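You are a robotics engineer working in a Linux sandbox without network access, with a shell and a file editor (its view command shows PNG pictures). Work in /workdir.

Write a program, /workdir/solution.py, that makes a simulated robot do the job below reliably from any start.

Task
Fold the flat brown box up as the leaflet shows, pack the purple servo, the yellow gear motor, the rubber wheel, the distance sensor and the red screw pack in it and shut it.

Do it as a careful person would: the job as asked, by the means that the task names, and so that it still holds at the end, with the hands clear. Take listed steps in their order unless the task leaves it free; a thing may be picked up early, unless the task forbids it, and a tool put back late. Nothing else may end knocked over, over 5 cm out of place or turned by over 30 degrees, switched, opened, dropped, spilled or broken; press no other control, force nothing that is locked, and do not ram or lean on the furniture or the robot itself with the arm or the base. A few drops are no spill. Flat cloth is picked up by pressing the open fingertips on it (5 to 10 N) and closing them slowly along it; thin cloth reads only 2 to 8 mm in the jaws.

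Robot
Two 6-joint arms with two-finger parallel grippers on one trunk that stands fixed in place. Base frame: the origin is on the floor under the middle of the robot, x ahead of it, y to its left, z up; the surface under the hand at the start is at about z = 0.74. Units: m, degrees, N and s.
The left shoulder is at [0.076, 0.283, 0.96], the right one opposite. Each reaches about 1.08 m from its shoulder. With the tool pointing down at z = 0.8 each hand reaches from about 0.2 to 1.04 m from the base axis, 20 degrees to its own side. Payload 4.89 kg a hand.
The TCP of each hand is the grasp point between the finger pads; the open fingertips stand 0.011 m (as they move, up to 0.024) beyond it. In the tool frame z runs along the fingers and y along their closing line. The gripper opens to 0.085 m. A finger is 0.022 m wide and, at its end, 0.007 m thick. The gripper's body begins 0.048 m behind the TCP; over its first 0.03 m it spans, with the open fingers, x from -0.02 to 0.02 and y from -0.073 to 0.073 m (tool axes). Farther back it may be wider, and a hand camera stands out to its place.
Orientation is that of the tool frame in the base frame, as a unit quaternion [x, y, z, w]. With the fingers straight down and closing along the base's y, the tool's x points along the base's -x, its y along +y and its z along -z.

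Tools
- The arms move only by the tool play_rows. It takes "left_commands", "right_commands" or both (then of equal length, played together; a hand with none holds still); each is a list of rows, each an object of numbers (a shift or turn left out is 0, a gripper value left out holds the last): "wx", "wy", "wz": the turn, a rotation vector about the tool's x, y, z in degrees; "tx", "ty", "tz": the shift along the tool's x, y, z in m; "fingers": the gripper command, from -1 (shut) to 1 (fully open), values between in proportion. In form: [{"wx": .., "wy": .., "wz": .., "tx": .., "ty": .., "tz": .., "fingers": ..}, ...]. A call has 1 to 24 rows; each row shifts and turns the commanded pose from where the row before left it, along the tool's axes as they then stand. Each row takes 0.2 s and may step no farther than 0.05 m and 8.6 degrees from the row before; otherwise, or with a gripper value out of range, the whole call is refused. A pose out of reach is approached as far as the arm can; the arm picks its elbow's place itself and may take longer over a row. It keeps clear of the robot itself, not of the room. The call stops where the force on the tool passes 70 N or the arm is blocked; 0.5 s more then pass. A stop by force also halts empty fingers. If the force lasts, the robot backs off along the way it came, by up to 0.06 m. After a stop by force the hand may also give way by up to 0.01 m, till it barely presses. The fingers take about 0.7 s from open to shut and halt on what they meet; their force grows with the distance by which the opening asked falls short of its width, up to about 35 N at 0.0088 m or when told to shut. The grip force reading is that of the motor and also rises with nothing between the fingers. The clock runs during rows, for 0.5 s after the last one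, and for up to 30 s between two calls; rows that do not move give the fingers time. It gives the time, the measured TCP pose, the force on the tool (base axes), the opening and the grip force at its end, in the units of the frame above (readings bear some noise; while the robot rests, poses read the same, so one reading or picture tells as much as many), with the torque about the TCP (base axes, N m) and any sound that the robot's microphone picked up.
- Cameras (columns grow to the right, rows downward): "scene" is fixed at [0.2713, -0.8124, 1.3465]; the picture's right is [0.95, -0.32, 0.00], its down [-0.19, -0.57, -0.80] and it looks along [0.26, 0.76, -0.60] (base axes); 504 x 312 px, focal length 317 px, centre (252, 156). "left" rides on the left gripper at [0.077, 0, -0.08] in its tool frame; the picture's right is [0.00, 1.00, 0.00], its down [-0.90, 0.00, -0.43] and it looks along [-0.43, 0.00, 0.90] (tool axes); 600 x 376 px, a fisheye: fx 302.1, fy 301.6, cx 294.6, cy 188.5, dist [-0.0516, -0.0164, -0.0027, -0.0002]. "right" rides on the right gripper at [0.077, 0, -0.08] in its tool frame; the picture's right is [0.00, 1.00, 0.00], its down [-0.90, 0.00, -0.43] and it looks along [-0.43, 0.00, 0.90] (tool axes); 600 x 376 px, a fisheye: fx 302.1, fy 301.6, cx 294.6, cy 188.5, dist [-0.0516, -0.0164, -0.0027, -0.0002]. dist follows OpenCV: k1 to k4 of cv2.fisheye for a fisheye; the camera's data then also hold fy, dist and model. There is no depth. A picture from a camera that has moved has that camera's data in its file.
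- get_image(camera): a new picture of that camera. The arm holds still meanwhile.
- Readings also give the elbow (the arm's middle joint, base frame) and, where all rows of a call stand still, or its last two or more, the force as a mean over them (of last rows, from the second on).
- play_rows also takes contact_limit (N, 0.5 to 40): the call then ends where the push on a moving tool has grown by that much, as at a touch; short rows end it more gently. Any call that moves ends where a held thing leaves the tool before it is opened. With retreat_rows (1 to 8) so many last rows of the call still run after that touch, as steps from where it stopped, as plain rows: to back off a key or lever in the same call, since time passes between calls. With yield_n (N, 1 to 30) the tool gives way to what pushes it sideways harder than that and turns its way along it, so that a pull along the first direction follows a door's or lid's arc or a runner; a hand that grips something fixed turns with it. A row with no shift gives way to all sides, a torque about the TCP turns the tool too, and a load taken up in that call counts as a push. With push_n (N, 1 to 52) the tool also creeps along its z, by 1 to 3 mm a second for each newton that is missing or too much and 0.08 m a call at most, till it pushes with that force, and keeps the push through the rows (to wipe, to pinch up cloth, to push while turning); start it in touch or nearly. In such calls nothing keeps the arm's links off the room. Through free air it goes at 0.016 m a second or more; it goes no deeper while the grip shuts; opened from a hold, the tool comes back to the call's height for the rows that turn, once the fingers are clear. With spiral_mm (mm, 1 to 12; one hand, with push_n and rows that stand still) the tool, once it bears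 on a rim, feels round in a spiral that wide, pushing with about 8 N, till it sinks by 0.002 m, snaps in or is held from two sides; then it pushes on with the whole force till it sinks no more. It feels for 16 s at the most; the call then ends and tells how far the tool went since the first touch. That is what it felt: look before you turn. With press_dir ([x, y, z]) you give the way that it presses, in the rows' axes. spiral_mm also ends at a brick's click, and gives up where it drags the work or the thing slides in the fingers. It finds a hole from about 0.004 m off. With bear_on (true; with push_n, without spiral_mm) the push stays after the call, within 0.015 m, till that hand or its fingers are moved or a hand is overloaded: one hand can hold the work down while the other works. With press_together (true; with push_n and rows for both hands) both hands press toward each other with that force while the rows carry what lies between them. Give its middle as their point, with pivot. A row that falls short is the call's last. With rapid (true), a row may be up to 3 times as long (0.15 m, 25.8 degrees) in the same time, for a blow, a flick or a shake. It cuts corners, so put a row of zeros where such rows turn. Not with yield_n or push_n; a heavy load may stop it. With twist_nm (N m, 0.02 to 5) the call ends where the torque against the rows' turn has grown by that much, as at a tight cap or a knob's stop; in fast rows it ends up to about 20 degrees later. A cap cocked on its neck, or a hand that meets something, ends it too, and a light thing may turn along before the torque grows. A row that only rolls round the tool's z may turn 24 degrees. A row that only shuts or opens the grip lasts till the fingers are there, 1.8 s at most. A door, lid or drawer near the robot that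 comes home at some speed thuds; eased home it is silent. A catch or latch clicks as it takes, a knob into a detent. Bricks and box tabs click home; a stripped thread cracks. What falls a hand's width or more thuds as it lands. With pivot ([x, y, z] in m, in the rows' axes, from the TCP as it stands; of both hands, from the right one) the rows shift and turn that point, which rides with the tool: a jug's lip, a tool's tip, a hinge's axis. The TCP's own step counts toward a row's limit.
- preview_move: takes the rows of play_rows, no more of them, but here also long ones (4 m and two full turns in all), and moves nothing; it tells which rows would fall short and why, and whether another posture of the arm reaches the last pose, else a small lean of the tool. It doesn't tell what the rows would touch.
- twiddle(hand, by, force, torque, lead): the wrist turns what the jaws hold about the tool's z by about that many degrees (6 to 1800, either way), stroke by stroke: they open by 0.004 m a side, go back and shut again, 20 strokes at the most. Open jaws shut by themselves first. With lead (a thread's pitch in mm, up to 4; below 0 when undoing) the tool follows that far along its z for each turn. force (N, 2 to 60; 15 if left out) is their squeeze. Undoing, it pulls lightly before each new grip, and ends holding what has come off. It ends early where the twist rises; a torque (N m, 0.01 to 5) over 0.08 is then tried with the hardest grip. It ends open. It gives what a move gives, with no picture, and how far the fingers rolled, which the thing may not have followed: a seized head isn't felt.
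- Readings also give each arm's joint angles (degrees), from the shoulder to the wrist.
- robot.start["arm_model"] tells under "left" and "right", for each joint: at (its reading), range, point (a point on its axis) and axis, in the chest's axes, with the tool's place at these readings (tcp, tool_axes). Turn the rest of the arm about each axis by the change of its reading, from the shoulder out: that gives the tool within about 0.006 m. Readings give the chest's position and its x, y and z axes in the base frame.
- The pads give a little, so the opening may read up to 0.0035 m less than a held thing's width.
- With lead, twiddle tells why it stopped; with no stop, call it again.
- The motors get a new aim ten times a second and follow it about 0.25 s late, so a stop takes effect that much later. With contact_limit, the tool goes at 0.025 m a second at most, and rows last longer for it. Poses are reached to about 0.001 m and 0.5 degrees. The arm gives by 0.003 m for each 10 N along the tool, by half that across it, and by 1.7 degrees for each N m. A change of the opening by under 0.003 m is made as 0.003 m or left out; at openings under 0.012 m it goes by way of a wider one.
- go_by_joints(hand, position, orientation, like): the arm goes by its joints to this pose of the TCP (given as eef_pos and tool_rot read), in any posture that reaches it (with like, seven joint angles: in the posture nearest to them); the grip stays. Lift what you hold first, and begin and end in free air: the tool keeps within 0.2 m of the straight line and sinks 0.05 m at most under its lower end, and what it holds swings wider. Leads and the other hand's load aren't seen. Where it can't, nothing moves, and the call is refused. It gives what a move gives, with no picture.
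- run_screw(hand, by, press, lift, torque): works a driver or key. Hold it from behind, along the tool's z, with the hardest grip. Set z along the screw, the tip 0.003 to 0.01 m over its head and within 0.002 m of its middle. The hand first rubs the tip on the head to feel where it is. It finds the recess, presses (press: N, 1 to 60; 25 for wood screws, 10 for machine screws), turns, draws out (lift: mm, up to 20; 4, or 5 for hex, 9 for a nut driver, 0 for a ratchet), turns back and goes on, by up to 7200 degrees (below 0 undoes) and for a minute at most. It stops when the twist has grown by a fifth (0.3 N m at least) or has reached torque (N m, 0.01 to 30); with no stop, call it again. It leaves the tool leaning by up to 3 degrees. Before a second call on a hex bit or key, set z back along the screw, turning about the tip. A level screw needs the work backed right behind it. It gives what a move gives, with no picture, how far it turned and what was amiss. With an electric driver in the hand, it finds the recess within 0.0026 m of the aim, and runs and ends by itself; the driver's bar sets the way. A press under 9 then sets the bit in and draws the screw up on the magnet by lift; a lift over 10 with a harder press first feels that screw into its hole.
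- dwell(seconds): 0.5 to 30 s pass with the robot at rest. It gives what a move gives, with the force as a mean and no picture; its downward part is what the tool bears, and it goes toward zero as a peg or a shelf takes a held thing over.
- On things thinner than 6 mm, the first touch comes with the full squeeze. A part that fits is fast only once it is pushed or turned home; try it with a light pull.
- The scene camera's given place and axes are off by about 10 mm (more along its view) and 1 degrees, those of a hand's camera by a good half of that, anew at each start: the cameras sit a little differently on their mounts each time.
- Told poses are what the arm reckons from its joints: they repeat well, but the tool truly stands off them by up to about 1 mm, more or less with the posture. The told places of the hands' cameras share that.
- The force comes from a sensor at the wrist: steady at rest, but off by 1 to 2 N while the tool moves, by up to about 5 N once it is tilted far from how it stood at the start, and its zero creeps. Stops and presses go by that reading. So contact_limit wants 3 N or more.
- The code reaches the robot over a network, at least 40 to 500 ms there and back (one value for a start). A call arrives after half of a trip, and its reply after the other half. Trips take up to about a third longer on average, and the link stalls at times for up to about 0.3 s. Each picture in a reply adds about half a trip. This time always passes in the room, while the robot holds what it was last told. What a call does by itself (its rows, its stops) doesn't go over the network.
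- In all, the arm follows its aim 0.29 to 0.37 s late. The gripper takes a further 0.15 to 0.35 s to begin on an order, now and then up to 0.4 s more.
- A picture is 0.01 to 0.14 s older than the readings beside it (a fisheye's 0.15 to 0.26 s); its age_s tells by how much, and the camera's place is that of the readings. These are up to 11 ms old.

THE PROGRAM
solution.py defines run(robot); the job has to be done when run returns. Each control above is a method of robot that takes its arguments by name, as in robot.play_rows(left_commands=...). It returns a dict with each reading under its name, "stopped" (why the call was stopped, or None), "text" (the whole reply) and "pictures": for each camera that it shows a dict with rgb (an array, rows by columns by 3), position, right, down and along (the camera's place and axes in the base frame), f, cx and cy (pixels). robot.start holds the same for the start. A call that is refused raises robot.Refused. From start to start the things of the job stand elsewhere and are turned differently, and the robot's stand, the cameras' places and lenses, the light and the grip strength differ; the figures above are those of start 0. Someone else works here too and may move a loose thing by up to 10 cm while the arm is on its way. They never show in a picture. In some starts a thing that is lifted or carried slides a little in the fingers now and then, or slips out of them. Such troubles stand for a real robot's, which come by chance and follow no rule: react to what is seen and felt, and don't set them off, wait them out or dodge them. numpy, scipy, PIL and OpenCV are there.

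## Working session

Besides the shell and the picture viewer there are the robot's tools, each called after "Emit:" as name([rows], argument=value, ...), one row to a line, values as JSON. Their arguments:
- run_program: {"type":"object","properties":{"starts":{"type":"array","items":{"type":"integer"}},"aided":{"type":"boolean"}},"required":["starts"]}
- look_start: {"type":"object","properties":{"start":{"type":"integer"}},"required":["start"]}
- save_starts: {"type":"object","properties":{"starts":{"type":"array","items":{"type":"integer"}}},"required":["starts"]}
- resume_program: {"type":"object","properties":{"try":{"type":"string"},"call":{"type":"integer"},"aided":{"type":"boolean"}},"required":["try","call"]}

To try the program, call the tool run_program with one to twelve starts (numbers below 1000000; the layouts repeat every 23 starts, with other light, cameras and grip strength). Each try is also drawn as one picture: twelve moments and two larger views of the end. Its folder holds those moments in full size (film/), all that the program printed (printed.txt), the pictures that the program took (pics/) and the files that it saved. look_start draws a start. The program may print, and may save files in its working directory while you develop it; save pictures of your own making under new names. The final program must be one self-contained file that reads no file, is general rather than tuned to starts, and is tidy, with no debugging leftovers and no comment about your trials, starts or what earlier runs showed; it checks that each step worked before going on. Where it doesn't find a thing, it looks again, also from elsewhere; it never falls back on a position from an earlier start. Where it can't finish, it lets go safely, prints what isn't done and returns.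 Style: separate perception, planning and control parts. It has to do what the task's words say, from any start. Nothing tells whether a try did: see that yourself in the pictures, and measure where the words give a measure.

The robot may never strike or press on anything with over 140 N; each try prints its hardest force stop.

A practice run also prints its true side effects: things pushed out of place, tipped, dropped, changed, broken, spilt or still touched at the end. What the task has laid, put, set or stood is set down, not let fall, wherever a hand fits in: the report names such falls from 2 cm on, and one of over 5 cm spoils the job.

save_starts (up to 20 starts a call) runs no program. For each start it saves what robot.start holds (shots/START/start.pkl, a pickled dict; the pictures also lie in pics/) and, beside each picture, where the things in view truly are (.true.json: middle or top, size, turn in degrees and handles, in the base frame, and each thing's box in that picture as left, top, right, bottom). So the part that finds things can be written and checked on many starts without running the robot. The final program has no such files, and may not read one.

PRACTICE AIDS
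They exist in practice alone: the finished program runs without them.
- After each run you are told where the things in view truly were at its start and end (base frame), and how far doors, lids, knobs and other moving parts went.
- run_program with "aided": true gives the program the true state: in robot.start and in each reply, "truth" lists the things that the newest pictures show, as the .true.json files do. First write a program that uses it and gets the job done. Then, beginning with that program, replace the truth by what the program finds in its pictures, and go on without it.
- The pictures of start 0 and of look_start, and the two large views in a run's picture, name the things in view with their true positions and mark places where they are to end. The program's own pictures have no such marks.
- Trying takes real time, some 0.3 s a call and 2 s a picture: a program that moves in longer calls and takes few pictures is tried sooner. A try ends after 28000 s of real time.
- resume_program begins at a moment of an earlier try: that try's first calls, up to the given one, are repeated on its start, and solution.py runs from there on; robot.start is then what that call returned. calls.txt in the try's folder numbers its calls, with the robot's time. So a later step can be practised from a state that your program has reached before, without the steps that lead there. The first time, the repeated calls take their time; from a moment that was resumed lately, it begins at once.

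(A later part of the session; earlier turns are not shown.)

Emit:
run_program(starts=[335,336,337,338,339,340,341,342,343,344,345,346], aided=false)

```text
start 335: the program ran to its end; ended at 1140 s after 549 calls; force stops 0; side effects: none; picture: runs/077_start335/film.png
truly, at the start (base frame, m): flat brown box middle [0.47, -0.079, 0.741], turned 175.0 degrees; purple servo middle [0.475, 0.191, 0.75], turned 64.0 degrees; flat brown box inside top [0.47, -0.081, 0.743], turned 175.0 degrees; yellow gear motor middle [0.332, 0.11, 0.749], turned -148.0 degrees; rubber wheel middle [0.553, 0.172, 0.749], turned -102.0 degrees; distance sensor middle [0.689, 0.067, 0.749], turned -23.0 degrees; red screw pack middle [0.647, 0.138, 0.749], turned -177.0 degrees; box leaflet middle [0.742, -0.32, 0.873], turned -90.0 degrees; flat brown box left back ear middle [0.572, -0.201, 0.741], turned to 0.0 degrees (shut 90.0, open 0.0); flat brown box left side middle [0.583, -0.089, 0.741], turned to -0.0 degrees (shut 90.0, open 0.0); door lever middle [0.922, 0.462, 1.021], turned to -0.0 degrees (shut 0.0, open 40.0); flat brown box left lid wing middle [0.552, -0.312, 0.741], turned to 0.0 degrees (shut 90.0, open 0.0); flat brown box back wall middle [0.46, -0.192, 0.741], turned to -0.0 degrees (shut 90.0, open 0.0); flat brown box left front ear middle [0.593, 0.023, 0.741], turned to -0.0 degrees (shut 90.0, open 0.0); flat brown box lid middle [0.45, -0.299, 0.741], turned to 0.0 degrees (shut 90.0, open 0.0); flat brown box front wall middle [0.481, 0.034, 0.741], turned to -0.0 degrees (shut 90.0, open 0.0)
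truly, at the end (base frame, m): 
truly, parts that move: flat brown box left back ear turns from 90 (shut) to 0 (open) degrees: 0 at the start, -36.4 to 167.8 on the way, 90 at the end; flat brown box left side turns from 90 (shut) to 0 (open) degrees: -0 at the start, -0 to 150.2 on the way, 89.4 at the end; door lever turns from 0 (shut) to 40 (open) degrees: -0 at the start, -0 to -0 on the way, -0 at the end; flat brown box left lid wing turns from 90 (shut) to 0 (open) degrees: 0 at the start, 0 to 172 on the way, 91 at the end; flat brown box back wall turns from 90 (shut) to 0 (open) degrees: -0 at the start, -0.2 to 90.5 on the way, 90.3 at the end; flat brown box left front ear turns from 90 (shut) to 0 (open) degrees: -0 at the start, -36.4 to 143.4 on the way, 89.6 at the end; flat brown box lid turns from 90 (shut) to 0 (open) degrees: 0 at the start, -0.2 to 91.4 on the way, 91.4 at the end; flat brown box front wall turns from 90 (shut) to 0 (open) degrees: -0 at the start, -0 to 91.2 on the way, 89.5 at the end
The box is folded, packed and shut.

start 336: the program ran to its end; ended at 608 s after 319 calls; force stops 0; side effects: none; picture: runs/077_start336/film.png
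truly, at the start (base frame, m): flat brown box middle [0.484, -0.104, 0.741], turned -171.0 degrees; purple servo middle [0.376, 0.144, 0.75], turned -121.0 degrees; flat brown box inside top [0.484, -0.106, 0.743], turned -171.0 degrees; yellow gear motor middle [0.446, 0.158, 0.749], turned -82.0 degrees; rubber wheel middle [0.663, 0.051, 0.749], turned 17.0 degrees; distance sensor middle [0.721, -0.106, 0.749], turned -45.0 degrees; red screw pack middle [0.563, 0.155, 0.749], turned 103.0 degrees; flat brown box left back ear middle [0.613, -0.197, 0.741], turned to 0.0 degrees (shut 90.0, open 0.0); flat brown box back wall middle [0.502, -0.216, 0.741], turned to -0.0 degrees (shut 90.0, open 0.0); flat brown box left lid wing middle [0.621, -0.309, 0.741], turned to 0.0 degrees (shut 90.0, open 0.0); flat brown box left side middle [0.596, -0.086, 0.741], turned to -0.0 degrees (shut 90.0, open 0.0); flat brown box lid middle [0.519, -0.322, 0.741], turned to 0.0 degrees (shut 90.0, open 0.0); box leaflet middle [0.797, -0.369, 0.873], turned -87.0 degrees; flat brown box right back ear middle [0.39, -0.233, 0.741], turned to 0.0 degrees (shut 90.0, open 0.0); flat brown box right lid wing middle [0.418, -0.342, 0.741], turned to 0.0 degrees (shut 90.0, open 0.0); flat brown box lid flap middle [0.536, -0.424, 0.741], turned to 0.0 degrees (shut 90.0, open 0.0)
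truly, at the end (base frame, m): flat brown box middle [0.468, -0.101, 0.741], turned -170.0 degrees; purple servo middle [0.376, 0.144, 0.75], turned -121.0 degrees; flat brown box inside top [0.469, -0.102, 0.743], turned -170.0 degrees; yellow gear motor middle [0.446, 0.158, 0.749], turned -82.0 degrees; rubber wheel middle [0.663, 0.051, 0.749], turned 17.0 degrees; distance sensor middle [0.721, -0.106, 0.749], turned -45.0 degrees; red screw pack middle [0.563, 0.155, 0.749], turned 103.0 degrees; flat brown box lid flap middle [0.527, -0.42, 0.742], turned to 0.0 degrees (shut 90.0, open 0.0); flat brown box right lid wing middle [0.408, -0.34, 0.742], turned to 0.0 degrees (shut 90.0, open 0.0); flat brown box lid middle [0.508, -0.318, 0.742], turned to -0.0 degrees (shut 90.0, open 0.0)
truly, parts that move: flat brown box left back ear turns from 90 (shut) to 0 (open) degrees: 0 at the start, -39.8 to 108.6 on the way, 54.2 at the end; flat brown box back wall turns from 90 (shut) to 0 (open) degrees: -0 at the start, -0 to 0.3 on the way, 0 at the end; flat brown box left lid wing turns from 90 (shut) to 0 (open) degrees: 0 at the start, 0 to 0.1 on the way, 0 at the end; flat brown box left side turns from 90 (shut) to 0 (open) degrees: -0 at the start, -0 to 151.2 on the way, 79.6 at the end; flat brown box lid turns from 90 (shut) to 0 (open) degrees: 0 at the start, -0.2 to 0 on the way, -0 at the end; flat brown box right back ear turns from 90 (shut) to 0 (open) degrees: 0 at the start, -75.2 to 107.3 on the way, 53.5 at the end; flat brown box right lid wing turns from 90 (shut) to 0 (open) degrees: 0 at the start, 0 to 0 on the way, 0 at the end; flat brown box lid flap turns from 90 (shut) to 0 (open) degrees: 0 at the start, 0 to 0 on the way,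 0 at the end
Not done, as the edge slips off the fingertip: lock the front wall; fold the wings, the flap and the back wall; pack the purple servo; pack the yellow gear motor; pack the rubber wheel; pack the distance sensor; pack the red screw pack; shut the lid

start 337: the program ran to its end; ended at 1067 s after 540 calls; force stops 0; side effects: none; picture: runs/077_start337/film.png
truly, at the start (base frame, m): flat brown box middle [0.4, -0.164, 0.741], turned -179.0 degrees; purple servo middle [0.257, 0.113, 0.75], turned -67.0 degrees; flat brown box inside top [0.4, -0.166, 0.743], turned -179.0 degrees; yellow gear motor middle [0.647, 0.106, 0.749], turned 78.0 degrees; rubber wheel middle [0.453, 0.15, 0.749], turned -132.0 degrees; distance sensor middle [0.577, 0.147, 0.749], turned -40.0 degrees; red screw pack middle [0.64, -0.045, 0.749], turned 106.0 degrees; flat brown box left side middle [0.514, -0.163, 0.741], turned to -0.0 degrees (shut 90.0, open 0.0); flat brown box left back ear middle [0.515, -0.275, 0.741], turned to 0.0 degrees (shut 90.0, open 0.0); flat brown box back wall middle [0.402, -0.278, 0.741], turned to -0.0 degrees (shut 90.0, open 0.0); box leaflet middle [0.724, -0.359, 0.873], turned -77.0 degrees; flat brown box left front ear middle [0.512, -0.05, 0.741], turned to -0.0 degrees (shut 90.0, open 0.0); flat brown box left lid wing middle [0.506, -0.388, 0.741], turned to 0.0 degrees (shut 90.0, open 0.0); flat brown box front wall middle [0.399, -0.051, 0.741], turned to -0.0 degrees (shut 90.0, open 0.0); flat brown box wall top middle [0.398, -0.021, 0.741], turned to -0.0 degrees (shut 90.0, open 0.0); flat brown box lid middle [0.404, -0.386, 0.741], turned to 0.0 degrees (shut 90.0, open 0.0)
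truly, at the end (base frame, m): 
truly, parts that move: flat brown box left side turns from 90 (shut) to 0 (open) degrees: -0 at the start, -0 to 150.3 on the way, 89.3 at the end; flat brown box left back ear turns from 90 (shut) to 0 (open) degrees: 0 at the start, -36.8 to 168.5 on the way, 90 at the end; flat brown box back wall turns from 90 (shut) to 0 (open) degrees: -0 at the start, -0.2 to 90.5 on the way, 90.3 at the end; flat brown box left front ear turns from 90 (shut) to 0 (open) degrees: -0 at the start, -36.9 to 141.6 on the way, 89.6 at the end; flat brown box left lid wing turns from 90 (shut) to 0 (open) degrees: 0 at the start, 0 to 170.1 on the way, 88.6 at the end; flat brown box front wall turns from 90 (shut) to 0 (open) degrees: -0 at the start, -0 to 89.9 on the way, 89.5 at the end; flat brown box wall top turns from 90 (shut) to 0 (open) degrees: -0 at the start, -0 to 126.6 on the way, 82.5 at the end; flat brown box lid turns from 90 (shut) to 0 (open) degrees: 0 at the start, -0.3 to 90.7 on the way, 90.7 at the end
The box is folded, packed and shut.

start 338: the program ran to its end; ended at 1105 s after 542 calls; force stops 0; side effects: none; picture: runs/077_start338/film.png
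truly, at the start (base frame, m): flat brown box middle [0.444, -0.041, 0.741], turned 167.0 degrees; purple servo middle [0.425, 0.252, 0.75], turned -133.0 degrees; flat brown box inside top [0.444, -0.043, 0.743], turned 167.0 degrees; yellow gear motor middle [0.648, 0.013, 0.749], turned 12.0 degrees; rubber wheel middle [0.683, 0.082, 0.749], turned 46.0 degrees; distance sensor middle [0.77, 0.067, 0.749], turned 134.0 degrees; red screw pack middle [0.664, 0.211, 0.749], turned 32.0 degrees; flat brown box left side middle [0.554, -0.068, 0.741], turned to -0.0 degrees (shut 90.0, open 0.0); flat brown box left back ear middle [0.528, -0.177, 0.741], turned to 0.0 degrees (shut 90.0, open 0.0); box leaflet middle [0.813, -0.273, 0.873], turned -96.0 degrees; flat brown box left front ear middle [0.58, 0.042, 0.741], turned to -0.0 degrees (shut 90.0, open 0.0); flat brown box left lid wing middle [0.492, -0.284, 0.741], turned to 0.0 degrees (shut 90.0, open 0.0); flat brown box back wall middle [0.418, -0.151, 0.741], turned to -0.0 degrees (shut 90.0, open 0.0); flat brown box front wall middle [0.471, 0.069, 0.741], turned to -0.0 degrees (shut 90.0, open 0.0); flat brown box lid middle [0.393, -0.256, 0.741], turned to 0.0 degrees (shut 90.0, open 0.0); flat brown box wall top middle [0.478, 0.098, 0.741], turned to -0.0 degrees (shut 90.0, open 0.0)
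truly, at the end (base frame, m): 
truly, parts that move: flat brown box left side turns from 90 (shut) to 0 (open) degrees: -0 at the start, -0 to 151.4 on the way, 89.3 at the end; flat brown box left back ear turns from 90 (shut) to 0 (open) degrees: 0 at the start, -40.8 to 168.5 on the way, 89.7 at the end; flat brown box left front ear turns from 90 (shut) to 0 (open) degrees: -0 at the start, -40.8 to 144.4 on the way, 89.6 at the end; flat brown box left lid wing turns from 90 (shut) to 0 (open) degrees: 0 at the start, 0 to 172 on the way, 90.5 at the end; flat brown box back wall turns from 90 (shut) to 0 (open) degrees: -0 at the start, -0.2 to 90.5 on the way, 90.1 at the end; flat brown box front wall turns from 90 (shut) to 0 (open) degrees: -0 at the start, -0 to 90.3 on the way, 89.5 at the end; flat brown box lid turns from 90 (shut) to 0 (open) degrees: 0 at the start, -0.3 to 91.1 on the way, 91.1 at the end; flat brown box wall top turns from 90 (shut) to 0 (open) degrees: -0 at the start, -0 to 129.6 on the way, 82.5 at the end
The box is folded, packed and shut.

start 339: the program ran to its end; ended at 1025 s after 534 calls; force stops 0; side effects: none; picture: runs/077_start339/film.png
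truly, at the start (base frame, m): flat brown box middle [0.369, -0.162, 0.741], turned 167.0 degrees; purple servo middle [0.266, 0.147, 0.75], turned 18.0 degrees; flat brown box inside top [0.368, -0.164, 0.743], turned 167.0 degrees; yellow gear motor middle [0.259, 0.062, 0.749], turned 152.0 degrees; rubber wheel middle [0.687, 0.069, 0.749], turned 57.0 degrees; distance sensor middle [0.59, -0.072, 0.749], turned -54.0 degrees; red screw pack middle [0.502, 0.164, 0.749], turned -111.0 degrees; flat brown box left side middle [0.479, -0.188, 0.741], turned to -0.0 degrees (shut 90.0, open 0.0); box leaflet middle [0.685, -0.358, 0.873], turned -76.0 degrees; flat brown box left back ear middle [0.452, -0.298, 0.741], turned to 0.0 degrees (shut 90.0, open 0.0); flat brown box left front ear middle [0.505, -0.079, 0.741], turned to -0.0 degrees (shut 90.0, open 0.0); flat brown box back wall middle [0.342, -0.272, 0.741], turned to -0.0 degrees (shut 90.0, open 0.0); flat brown box front wall middle [0.395, -0.052, 0.741], turned to -0.0 degrees (shut 90.0, open 0.0); flat brown box wall top middle [0.402, -0.023, 0.741], turned to -0.0 degrees (shut 90.0, open 0.0); flat brown box left lid wing middle [0.416, -0.405, 0.741], turned to 0.0 degrees (shut 90.0, open 0.0); flat brown box inner wall middle [0.409, 0.006, 0.741], turned to -0.0 degrees (shut 90.0, open 0.0)
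truly, at the end (base frame, m): box leaflet middle [0.685, -0.358, 0.873], turned -76.0 degrees
truly, parts that move: flat brown box left side turns from 90 (shut) to 0 (open) degrees: -0 at the start, -0 to 151.5 on the way, 89.3 at the end; flat brown box left back ear turns from 90 (shut) to 0 (open) degrees: 0 at the start, -40.9 to 172 on the way, 89.9 at the end; flat brown box left front ear turns from 90 (shut) to 0 (open) degrees: -0 at the start, -41 to 144.4 on the way, 89.6 at the end; flat brown box back wall turns from 90 (shut) to 0 (open) degrees: -0 at the start, -0.3 to 90.5 on the way, 90.4 at the end; flat brown box front wall turns from 90 (shut) to 0 (open) degrees: -0 at the start, -0 to 90.5 on the way, 89.5 at the end; flat brown box wall top turns from 90 (shut) to 0 (open) degrees: -0 at the start, -0 to 129.9 on the way, 83 at the end; flat brown box left lid wing turns from 90 (shut) to 0 (open) degrees: 0 at the start, 0 to 169.1 on the way, 88 at the end; flat brown box inner wall turns from 90 (shut) to 0 (open) degrees: -0 at the start, -0 to 107.8 on the way, 96.1 at the end
The box is folded, packed and shut.

start 340: the program ran to its end; ended at 1021 s after 553 calls; force stops 0; side effects: none; picture: runs/077_start340/film.png
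truly, at the start (base frame, m): flat brown box middle [0.651, -0.154, 0.741], turned -103.0 degrees; purple servo middle [0.424, 0.001, 0.75], turned 129.0 degrees; flat brown box inside top [0.653, -0.155, 0.743], turned -103.0 degrees; yellow gear motor middle [0.506, 0.108, 0.749], turned -153.0 degrees; rubber wheel middle [0.387, -0.052, 0.749], turned -146.0 degrees; distance sensor middle [0.634, 0.138, 0.749], turned -124.0 degrees; red screw pack middle [0.571, 0.218, 0.749], turned 144.0 degrees; flat brown box right back ear middle [0.735, -0.29, 0.741], turned to 0.0 degrees (shut 90.0, open 0.0); flat brown box right side middle [0.626, -0.265, 0.741], turned to -0.0 degrees (shut 90.0, open 0.0); door lever middle [0.644, 0.66, 1.021], turned to -0.0 degrees (shut 0.0, open 40.0); flat brown box right lid wing middle [0.847, -0.305, 0.741], turned to 0.0 degrees (shut 90.0, open 0.0); flat brown box back wall middle [0.762, -0.18, 0.741], turned to -0.0 degrees (shut 90.0, open 0.0); flat brown box lid middle [0.867, -0.205, 0.741], turned to 0.0 degrees (shut 90.0, open 0.0); flat brown box right front ear middle [0.516, -0.239, 0.741], turned to -0.0 degrees (shut 90.0, open 0.0); flat brown box front wall middle [0.541, -0.129, 0.741], turned to -0.0 degrees (shut 90.0, open 0.0); flat brown box left back ear middle [0.787, -0.07, 0.741], turned to 0.0 degrees (shut 90.0, open 0.0)
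truly, at the end (base frame, m): door lever middle [0.644, 0.66, 1.021], turned to -0.0 degrees (shut 0.0, open 40.0); door middle [0.44, 0.864, 0.999], turned to 0.0 degrees (shut 0.0, open 100.0)
truly, parts that move: flat brown box right back ear turns from 90 (shut) to 0 (open) degrees: 0 at the start, -69.3 to 166.6 on the way, 89.8 at the end; flat brown box right side turns from 90 (shut) to 0 (open) degrees: -0 at the start, -0 to 159.5 on the way, 89.4 at the end; door lever turns from 0 (shut) to 40 (open) degrees: -0 at the start, -0 to -0 on the way, -0 at the end; flat brown box right lid wing turns from 90 (shut) to 0 (open) degrees: 0 at the start, 0 to 172 on the way, 89.7 at the end; flat brown box back wall turns from 90 (shut) to 0 (open) degrees: -0 at the start, -0.2 to 90.5 on the way, 90.3 at the end; flat brown box lid turns from 90 (shut) to 0 (open) degrees: 0 at the start, -0.2 to 91 on the way, 91 at the end; flat brown box right front ear turns from 90 (shut) to 0 (open) degrees: -0 at the start, -69.4 to 141.9 on the way, 89.6 at the end; flat brown box front wall turns from 90 (shut) to 0 (open) degrees: -0 at the start, -0 to 89.9 on the way, 89.5 at the end
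The box is folded, packed and shut.

start 341: the program ran to its end; ended at 1388 s after 559 calls; force stops 0; side effects: none; picture: runs/077_start341/film.png
truly, at the start (base frame, m): flat brown box middle [0.395, -0.163, 0.741], turned 166.0 degrees; purple servo middle [0.494, 0.146, 0.75], turned 19.0 degrees; flat brown box inside top [0.395, -0.164, 0.743], turned 166.0 degrees; yellow gear motor middle [0.368, 0.157, 0.749], turned -20.0 degrees; rubber wheel middle [0.646, 0.122, 0.749], turned -114.0 degrees; distance sensor middle [0.566, 0.162, 0.749], turned 142.0 degrees; red screw pack middle [0.5, 0.071, 0.749], turned -171.0 degrees; box leaflet middle [0.637, -0.346, 0.873], turned -95.0 degrees; door lever middle [0.922, 0.411, 1.021], turned to -0.0 degrees (shut 0.0, open 40.0); flat brown box left side middle [0.505, -0.189, 0.741], turned to -0.0 degrees (shut 90.0, open 0.0); flat brown box left back ear middle [0.479, -0.299, 0.741], turned to 0.0 degrees (shut 90.0, open 0.0); flat brown box left front ear middle [0.532, -0.08, 0.741], turned to -0.0 degrees (shut 90.0, open 0.0); flat brown box left lid wing middle [0.443, -0.405, 0.741], turned to 0.0 degrees (shut 90.0, open 0.0); flat brown box back wall middle [0.369, -0.273, 0.741], turned to -0.0 degrees (shut 90.0, open 0.0); flat brown box front wall middle [0.422, -0.053, 0.741], turned to -0.0 degrees (shut 90.0, open 0.0); flat brown box wall top middle [0.429, -0.024, 0.741], turned to -0.0 degrees (shut 90.0, open 0.0)
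truly, at the end (base frame, m): box leaflet middle [0.637, -0.346, 0.873], turned -95.0 degrees
truly, parts that move: door lever turns from 0 (shut) to 40 (open) degrees: -0 at the start, -0 to -0 on the way, -0 at the end; flat brown box left side turns from 90 (shut) to 0 (open) degrees: -0 at the start, -0 to 152.2 on the way, 89.5 at the end; flat brown box left back ear turns from 90 (shut) to 0 (open) degrees: 0 at the start, -43.4 to 171.9 on the way, 89.5 at the end; flat brown box left front ear turns from 90 (shut) to 0 (open) degrees: -0 at the start, -43.4 to 142.1 on the way, 89.6 at the end; flat brown box left lid wing turns from 90 (shut) to 0 (open) degrees: 0 at the start, 0 to 168.8 on the way, 89.8 at the end; flat brown box back wall turns from 90 (shut) to 0 (open) degrees: -0 at the start, -0.3 to 90.5 on the way, 87.6 at the end; flat brown box front wall turns from 90 (shut) to 0 (open) degrees: -0 at the start, -0 to 90 on the way, 89.5 at the end; flat brown box wall top turns from 90 (shut) to 0 (open) degrees: -0 at the start, -0 to 125.9 on the way, 83.5 at the end
The box is folded, packed and shut.

start 342: the program ran to its end; ended at 1053 s after 541 calls; force stops 0; side effects: none; picture: runs/077_start342/film.png
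truly, at the start (base frame, m): flat brown box middle [0.414, -0.138, 0.741], turned 165.0 degrees; purple servo middle [0.328, 0.112, 0.75], turned 115.0 degrees; flat brown box inside top [0.414, -0.14, 0.743], turned 165.0 degrees; yellow gear motor middle [0.633, 0.139, 0.749], turned -6.0 degrees; rubber wheel middle [0.65, 0.042, 0.749], turned 78.0 degrees; distance sensor middle [0.507, 0.106, 0.749], turned -4.0 degrees; red screw pack middle [0.431, 0.125, 0.749], turned -164.0 degrees; flat brown box left back ear middle [0.495, -0.276, 0.741], turned to 0.0 degrees (shut 90.0, open 0.0); flat brown box left side middle [0.524, -0.167, 0.741], turned to -0.0 degrees (shut 90.0, open 0.0); flat brown box back wall middle [0.385, -0.248, 0.741], turned to -0.0 degrees (shut 90.0, open 0.0); box leaflet middle [0.754, -0.295, 0.873], turned -80.0 degrees; flat brown box left lid wing middle [0.456, -0.382, 0.741], turned to 0.0 degrees (shut 90.0, open 0.0); flat brown box left front ear middle [0.552, -0.058, 0.741], turned to -0.0 degrees (shut 90.0, open 0.0); flat brown box inner wall middle [0.459, 0.029, 0.741], turned to -0.0 degrees (shut 90.0, open 0.0); flat brown box lid middle [0.357, -0.352, 0.741], turned to 0.0 degrees (shut 90.0, open 0.0); flat brown box front wall middle [0.443, -0.029, 0.741], turned to -0.0 degrees (shut 90.0, open 0.0)
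truly, at the end (base frame, m): 
truly, parts that move: flat brown box left back ear turns from 90 (shut) to 0 (open) degrees: 0 at the start, -46.8 to 168.4 on the way, 90 at the end; flat brown box left side turns from 90 (shut) to 0 (open) degrees: -0 at the start, -0 to 153.3 on the way, 89.3 at the end; flat brown box back wall turns from 90 (shut) to 0 (open) degrees: -0 at the start, -0.2 to 90.5 on the way, 90.3 at the end; flat brown box left lid wing turns from 90 (shut) to 0 (open) degrees: 0 at the start, 0 to 168.7 on the way, 88 at the end; flat brown box left front ear turns from 90 (shut) to 0 (open) degrees: -0 at the start, -46.8 to 144.9 on the way, 89.6 at the end; flat brown box inner wall turns from 90 (shut) to 0 (open) degrees: -0 at the start, -0 to 108.4 on the way, 95.6 at the end; flat brown box lid turns from 90 (shut) to 0 (open) degrees: 0 at the start, -0.3 to 90.6 on the way, 90.6 at the end; flat brown box front wall turns from 90 (shut) to 0 (open) degrees: -0 at the start, -0 to 90.4 on the way, 89.5 at the end
The box is folded, packed and shut.

start 343: the program ran to its end; ended at 1089 s after 567 calls; force stops 0; side effects: none; picture: runs/077_start343/film.png
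truly, at the start (base frame, m): flat brown box middle [0.482, -0.203, 0.741], turned -173.0 degrees; purple servo middle [0.432, 0.091, 0.75], turned -166.0 degrees; flat brown box inside top [0.482, -0.204, 0.743], turned -173.0 degrees; yellow gear motor middle [0.67, 0.01, 0.749], turned -45.0 degrees; rubber wheel middle [0.608, 0.229, 0.749], turned -177.0 degrees; distance sensor middle [0.529, 0.066, 0.749], turned -101.0 degrees; red screw pack middle [0.58, 0.146, 0.749], turned 147.0 degrees; flat brown box left side middle [0.594, -0.189, 0.741], turned to -0.0 degrees (shut 90.0, open 0.0); box leaflet middle [0.77, -0.306, 0.873], turned -101.0 degrees; flat brown box left front ear middle [0.58, -0.077, 0.741], turned to -0.0 degrees (shut 90.0, open 0.0); flat brown box left back ear middle [0.607, -0.301, 0.741], turned to 0.0 degrees (shut 90.0, open 0.0); flat brown box front wall middle [0.468, -0.09, 0.741], turned to -0.0 degrees (shut 90.0, open 0.0); flat brown box back wall middle [0.495, -0.315, 0.741], turned to -0.0 degrees (shut 90.0, open 0.0); flat brown box wall top middle [0.464, -0.06, 0.741], turned to -0.0 degrees (shut 90.0, open 0.0); flat brown box inner wall middle [0.461, -0.031, 0.741], turned to -0.0 degrees (shut 90.0, open 0.0); flat brown box right side middle [0.369, -0.216, 0.741], turned to -0.0 degrees (shut 90.0, open 0.0)
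truly, at the end (base frame, m): 
truly, parts that move: flat brown box left side turns from 90 (shut) to 0 (open) degrees: -0 at the start, -0 to 152.4 on the way, 89.6 at the end; flat brown box left front ear turns from 90 (shut) to 0 (open) degrees: -0 at the start, -43.7 to 145.5 on the way, 89.6 at the end; flat brown box left back ear turns from 90 (shut) to 0 (open) degrees: 0 at the start, -43.7 to 168.8 on the way, 89.5 at the end; flat brown box front wall turns from 90 (shut) to 0 (open) degrees: -0 at the start, -0 to 91.6 on the way, 89.5 at the end; flat brown box back wall turns from 90 (shut) to 0 (open) degrees: -0 at the start, -0.2 to 90.5 on the way, 87.6 at the end; flat brown box wall top turns from 90 (shut) to 0 (open) degrees: -0 at the start, -0 to 125.3 on the way, 84.1 at the end; flat brown box inner wall turns from 90 (shut) to 0 (open) degrees: -0 at the start, -0 to 109.3 on the way, 95.1 at the end; flat brown box right side turns from 90 (shut) to 0 (open) degrees: -0 at the start, -0 to 152.4 on the way, 89.6 at the end
The box is folded, packed and shut.

start 344: the program ran to its end; ended at 1319 s after 558 calls; force stops 0; side effects: none; picture: runs/077_start344/film.png
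truly, at the start (base frame, m): flat brown box middle [0.443, -0.217, 0.741], turned -159.0 degrees; purple servo middle [0.295, -0.002, 0.75], turned -138.0 degrees; flat brown box inside top [0.444, -0.218, 0.743], turned -159.0 degrees; yellow gear motor middle [0.431, 0.053, 0.749], turned 179.0 degrees; rubber wheel middle [0.675, 0.075, 0.749], turned 85.0 degrees; distance sensor middle [0.661, -0.182, 0.749], turned -77.0 degrees; red screw pack middle [0.701, -0.094, 0.749], turned 68.0 degrees; flat brown box lid middle [0.522, -0.423, 0.741], turned to 0.0 degrees (shut 90.0, open 0.0); flat brown box back wall middle [0.484, -0.322, 0.741], turned to -0.0 degrees (shut 90.0, open 0.0); flat brown box left lid wing middle [0.619, -0.39, 0.741], turned to 0.0 degrees (shut 90.0, open 0.0); flat brown box left back ear middle [0.589, -0.281, 0.741], turned to 0.0 degrees (shut 90.0, open 0.0); flat brown box right lid wing middle [0.428, -0.463, 0.741], turned to 0.0 degrees (shut 90.0, open 0.0); flat brown box lid flap middle [0.559, -0.52, 0.741], turned to 0.0 degrees (shut 90.0, open 0.0); flat brown box right back ear middle [0.378, -0.362, 0.741], turned to 0.0 degrees (shut 90.0, open 0.0); box leaflet middle [0.768, -0.496, 0.873], turned -89.0 degrees; flat brown box left side middle [0.549, -0.176, 0.741], turned to -0.0 degrees (shut 90.0, open 0.0)
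truly, at the end (base frame, m): 
truly, parts that move: flat brown box lid turns from 90 (shut) to 0 (open) degrees: 0 at the start, -0.3 to 91.5 on the way, 91.5 at the end; flat brown box back wall turns from 90 (shut) to 0 (open) degrees: -0 at the start, -0.2 to 90.5 on the way, 90.3 at the end; flat brown box left lid wing turns from 90 (shut) to 0 (open) degrees: 0 at the start, 0 to 169.4 on the way, 89.6 at the end; flat brown box left back ear turns from 90 (shut) to 0 (open) degrees: 0 at the start, -44.2 to 167.9 on the way, 89.8 at the end; flat brown box right lid wing turns from 90 (shut) to 0 (open) degrees: 0 at the start, 0 to 166.9 on the way, 88.5 at the end; flat brown box lid flap turns from 90 (shut) to 0 (open) degrees: 0 at the start, 0 to 134.3 on the way, 88.8 at the end; flat brown box right back ear turns from 90 (shut) to 0 (open) degrees: 0 at the start, -38.6 to 170.9 on the way, 89.8 at the end; flat brown box left side turns from 90 (shut) to 0 (open) degrees: -0 at the start, -0 to 152.5 on the way, 89.4 at the end
The box is folded, packed and shut.

start 345: the program ran to its end; ended at 1096 s after 533 calls; force stops 0; side effects: none; picture: runs/077_start345/film.png
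truly, at the start (base frame, m): flat brown box middle [0.423, -0.108, 0.741], turned 172.0 degrees; purple servo middle [0.495, 0.162, 0.75], turned 114.0 degrees; flat brown box inside top [0.423, -0.11, 0.743], turned 172.0 degrees; yellow gear motor middle [0.727, 0.214, 0.749], turned 131.0 degrees; rubber wheel middle [0.597, 0.21, 0.749], turned 67.0 degrees; distance sensor middle [0.707, 0.032, 0.749], turned -121.0 degrees; red screw pack middle [0.629, -0.004, 0.749], turned 67.0 degrees; box leaflet middle [0.817, -0.257, 0.873], turned -87.0 degrees; flat brown box inner wall middle [0.447, 0.063, 0.741], turned to -0.0 degrees (shut 90.0, open 0.0); flat brown box left back ear middle [0.519, -0.235, 0.741], turned to 0.0 degrees (shut 90.0, open 0.0); flat brown box left side middle [0.535, -0.124, 0.741], turned to -0.0 degrees (shut 90.0, open 0.0); flat brown box wall top middle [0.443, 0.033, 0.741], turned to -0.0 degrees (shut 90.0, open 0.0); flat brown box left front ear middle [0.551, -0.013, 0.741], turned to -0.0 degrees (shut 90.0, open 0.0); flat brown box front wall middle [0.439, 0.004, 0.741], turned to -0.0 degrees (shut 90.0, open 0.0); flat brown box left lid wing middle [0.494, -0.345, 0.741], turned to 0.0 degrees (shut 90.0, open 0.0); flat brown box back wall middle [0.407, -0.221, 0.741], turned to -0.0 degrees (shut 90.0, open 0.0)
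truly, at the end (base frame, m): 
truly, parts that move: flat brown box inner wall turns from 90 (shut) to 0 (open) degrees: -0 at the start, -0 to 109 on the way, 95.4 at the end; flat brown box left back ear turns from 90 (shut) to 0 (open) degrees: 0 at the start, -40.5 to 168.7 on the way, 89.9 at the end; flat brown box left side turns from 90 (shut) to 0 (open) degrees: -0 at the start, -0 to 151.4 on the way, 89.2 at the end; flat brown box wall top turns from 90 (shut) to 0 (open) degrees: -0 at the start, -0 to 126.3 on the way, 83.8 at the end; flat brown box left front ear turns from 90 (shut) to 0 (open) degrees: -0 at the start, -40.5 to 145 on the way, 89.6 at the end; flat brown box front wall turns from 90 (shut) to 0 (open) degrees: -0 at the start, -0 to 90 on the way, 89.5 at the end; flat brown box left lid wing turns from 90 (shut) to 0 (open) degrees: 0 at the start, 0 to 168.3 on the way, 87.9 at the end; flat brown box back wall turns from 90 (shut) to 0 (open) degrees: -0 at the start, -0.2 to 90.5 on the way, 90.3 at the end
The box is folded, packed and shut.

start 346: the program ran to its end; ended at 1179 s after 569 calls; force stops 0; side effects: none; picture: runs/077_start346/film.png
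truly, at the start (base frame, m): flat brown box middle [0.432, -0.228, 0.741], turned -176.0 degrees; purple servo middle [0.319, 0.013, 0.75], turned -12.0 degrees; flat brown box inside top [0.432, -0.23, 0.743], turned -176.0 degrees; yellow gear motor middle [0.402, 0.032, 0.749], turned -97.0 degrees; rubber wheel middle [0.552, 0.039, 0.749], turned 135.0 degrees; distance sensor middle [0.652, -0.05, 0.749], turned -29.0 degrees; red screw pack middle [0.643, -0.203, 0.749], turned -178.0 degrees; flat brown box lid middle [0.446, -0.449, 0.741], turned to 0.0 degrees (shut 90.0, open 0.0); flat brown box back wall middle [0.439, -0.341, 0.741], turned to -0.0 degrees (shut 90.0, open 0.0); flat brown box left lid wing middle [0.549, -0.445, 0.741], turned to 0.0 degrees (shut 90.0, open 0.0); flat brown box left back ear middle [0.552, -0.333, 0.741], turned to 0.0 degrees (shut 90.0, open 0.0); flat brown box right lid wing middle [0.344, -0.459, 0.741], turned to 0.0 degrees (shut 90.0, open 0.0); flat brown box lid flap middle [0.453, -0.552, 0.741], turned to 0.0 degrees (shut 90.0, open 0.0); flat brown box right back ear middle [0.326, -0.348, 0.741], turned to 0.0 degrees (shut 90.0, open 0.0); flat brown box left side middle [0.545, -0.22, 0.741], turned to -0.0 degrees (shut 90.0, open 0.0); box leaflet middle [0.782, -0.47, 0.873], turned -84.0 degrees
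truly, at the end (base frame, m): 
truly, parts that move: flat brown box lid turns from 90 (shut) to 0 (open) degrees: 0 at the start, -0.5 to 90.8 on the way, 90.8 at the end; flat brown box back wall turns from 90 (shut) to 0 (open) degrees: -0 at the start, -0.2 to 90.5 on the way, 90.3 at the end; flat brown box left lid wing turns from 90 (shut) to 0 (open) degrees: 0 at the start, 0 to 169.2 on the way, 88.7 at the end; flat brown box left back ear turns from 90 (shut) to 0 (open) degrees: 0 at the start, -39.9 to 168.7 on the way, 90 at the end; flat brown box right lid wing turns from 90 (shut) to 0 (open) degrees: 0 at the start, 0 to 168.1 on the way, 88.1 at the end; flat brown box lid flap turns from 90 (shut) to 0 (open) degrees: 0 at the start, 0 to 134.6 on the way, 89.5 at the end; flat brown box right back ear turns from 90 (shut) to 0 (open) degrees: 0 at the start, -43.6 to 170 on the way, 89.8 at the end; flat brown box left side turns from 90 (shut) to 0 (open) degrees: -0 at the start, -0 to 151.2 on the way, 89.3 at the end
The box is folded, packed and shut.
```

View /workdir/runs/077_start336/film.png

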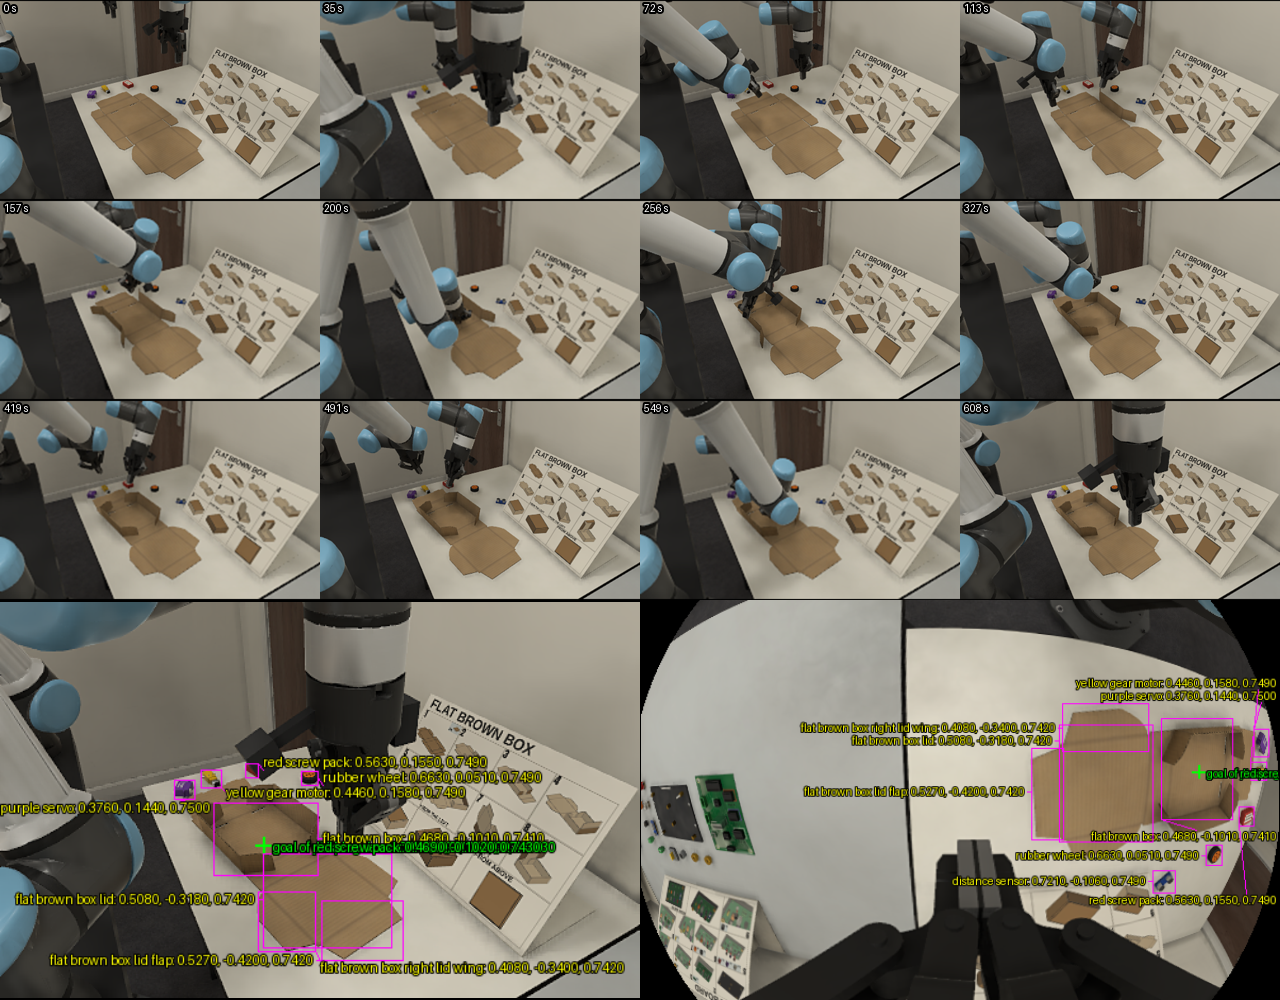

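```bash
cd /workdir/runs/077_start336; ls; ls pics | wc -l; sed -n 150,330p calls.txt | cut -c1-220
```

```text
calls.txt
film
film.png
pics
printed.txt
solution.py
166
150 269.5 s play_rows
151 273.9 s play_rows
152 276.2 s play_rows
153 278.1 s play_rows
154 279.5 s play_rows
155 281.4 s play_rows
156 281.4 s get_image
157 281.5 s get_image
158 281.6 s get_image
159 285.8 s play_rows
160 287.7 s play_rows
161 287.7 s get_image
162 287.8 s get_image
163 287.9 s get_image
164 289.7 s play_rows
165 292.5 s play_rows
166 295.1 s play_rows
167 296.6 s play_rows
168 298.0 s play_rows
169 301.0 s play_rows
170 302.0 s play_rows
171 305.5 s play_rows
172 307.7 s play_rows
173 309.8 s play_rows
174 313.2 s play_rows
175 316.3 s play_rows
176 317.7 s play_rows
177 319.2 s play_rows
178 321.1 s play_rows
179 321.1 s get_image
180 321.2 s get_image
181 321.3 s get_image
182 324.4 s play_rows
183 326.9 s play_rows
184 326.9 s get_image
185 327.0 s get_image
186 327.1 s get_image
187 328.9 s play_rows
188 331.6 s play_rows
189 334.3 s play_rows
190 335.5 s play_rows
191 337.9 s play_rows
192 341.0 s play_rows
193 342.1 s play_rows
194 344.5 s play_rows
195 345.8 s play_rows
196 348.0 s play_rows
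197 350.1 s play_rows
198 351.3 s play_rows
199 354.0 s play_rows
200 356.5 s play_rows
201 358.7 s play_rows
202 360.8 s play_rows
203 362.0 s play_rows
204 364.7 s play_rows
205 367.2 s play_rows
206 369.4 s play_rows
207 371.5 s play_rows
208 372.7 s play_rows
209 375.4 s play_rows
210 377.9 s play_rows
211 379.1 s play_rows
212 381.4 s play_rows
213 383.4 s play_rows
214 384.7 s play_rows
215 386.3 s play_rows
216 392.8 s play_rows
217 392.9 s get_image
218 396.2 s play_rows
219 399.0 s play_rows
220 399.1 s get_image
221 399.2 s get_image
222 401.9 s play_rows
223 403.8 s play_rows
224 403.8 s get_image
225 403.9 s get_image
226 413.3 s play_rows
227 418.8 s play_rows
228 419.8 s play_rows
229 419.9 s get_image
230 420.0 s get_image
231 420.1 s get_image
232 421.8 s play_rows
233 424.5 s play_rows
234 427.2 s play_rows
235 428.6 s play_rows
236 430.1 s play_rows
237 433.0 s play_rows
238 434.1 s play_rows
239 437.5 s play_rows
240 439.8 s play_rows
241 441.8 s play_rows
242 443.1 s play_rows
243 445.9 s play_rows
244 449.3 s play_rows
245 450.6 s play_rows
246 452.8 s play_rows
247 455.1 s play_rows
248 456.4 s play_rows
249 459.1 s play_rows
250 462.5 s play_rows
251 464.0 s play_rows
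252 466.2 s play_rows
253 468.3 s play_rows
254 469.5 s play_rows
255 472.3 s play_rows
256 475.8 s play_rows
257 477.0 s play_rows
258 479.2 s play_rows
259 481.3 s play_rows
260 482.6 s play_rows
261 484.2 s play_rows
262 490.8 s play_rows
263 490.9 s get_image
264 496.4 s play_rows
265 499.8 s play_rows
266 503.5 s play_rows
267 503.5 s get_image
268 503.6 s get_image
269 505.5 s play_rows
270 507.5 s play_rows
271 507.6 s get_image
272 507.7 s get_image
273 515.2 s play_rows
274 518.8 s play_rows
275 518.9 s get_image
276 519.0 s get_image
277 519.2 s get_image
278 520.9 s play_rows
279 523.7 s play_rows
280 526.4 s play_rows
281 527.8 s play_rows
282 530.1 s play_rows
283 533.2 s play_rows
284 534.2 s play_rows
285 536.7 s play_rows
286 537.9 s play_rows
287 540.2 s play_rows
288 542.2 s play_rows
289 543.5 s play_rows
290 546.2 s play_rows
291 548.6 s play_rows
292 550.9 s play_rows
293 552.9 s play_rows
294 554.2 s play_rows
295 556.9 s play_rows
296 559.4 s play_rows
297 560.4 s play_rows
298 562.6 s play_rows
299 564.5 s play_rows
300 565.8 s play_rows
301 568.5 s play_rows
302 570.9 s play_rows
303 572.2 s play_rows
304 574.4 s play_rows
305 576.3 s play_rows
306 577.5 s play_rows
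307 579.2 s play_rows
308 585.7 s play_rows
309 585.7 s get_image
310 589.0 s play_rows
311 593.9 s play_rows
312 593.9 s get_image
313 594.0 s get_image
314 596.8 s play_rows
315 598.8 s play_rows
316 598.8 s get_image
317 598.9 s get_image
318 605.2 s play_rows
319 607.9 s play_rows
```

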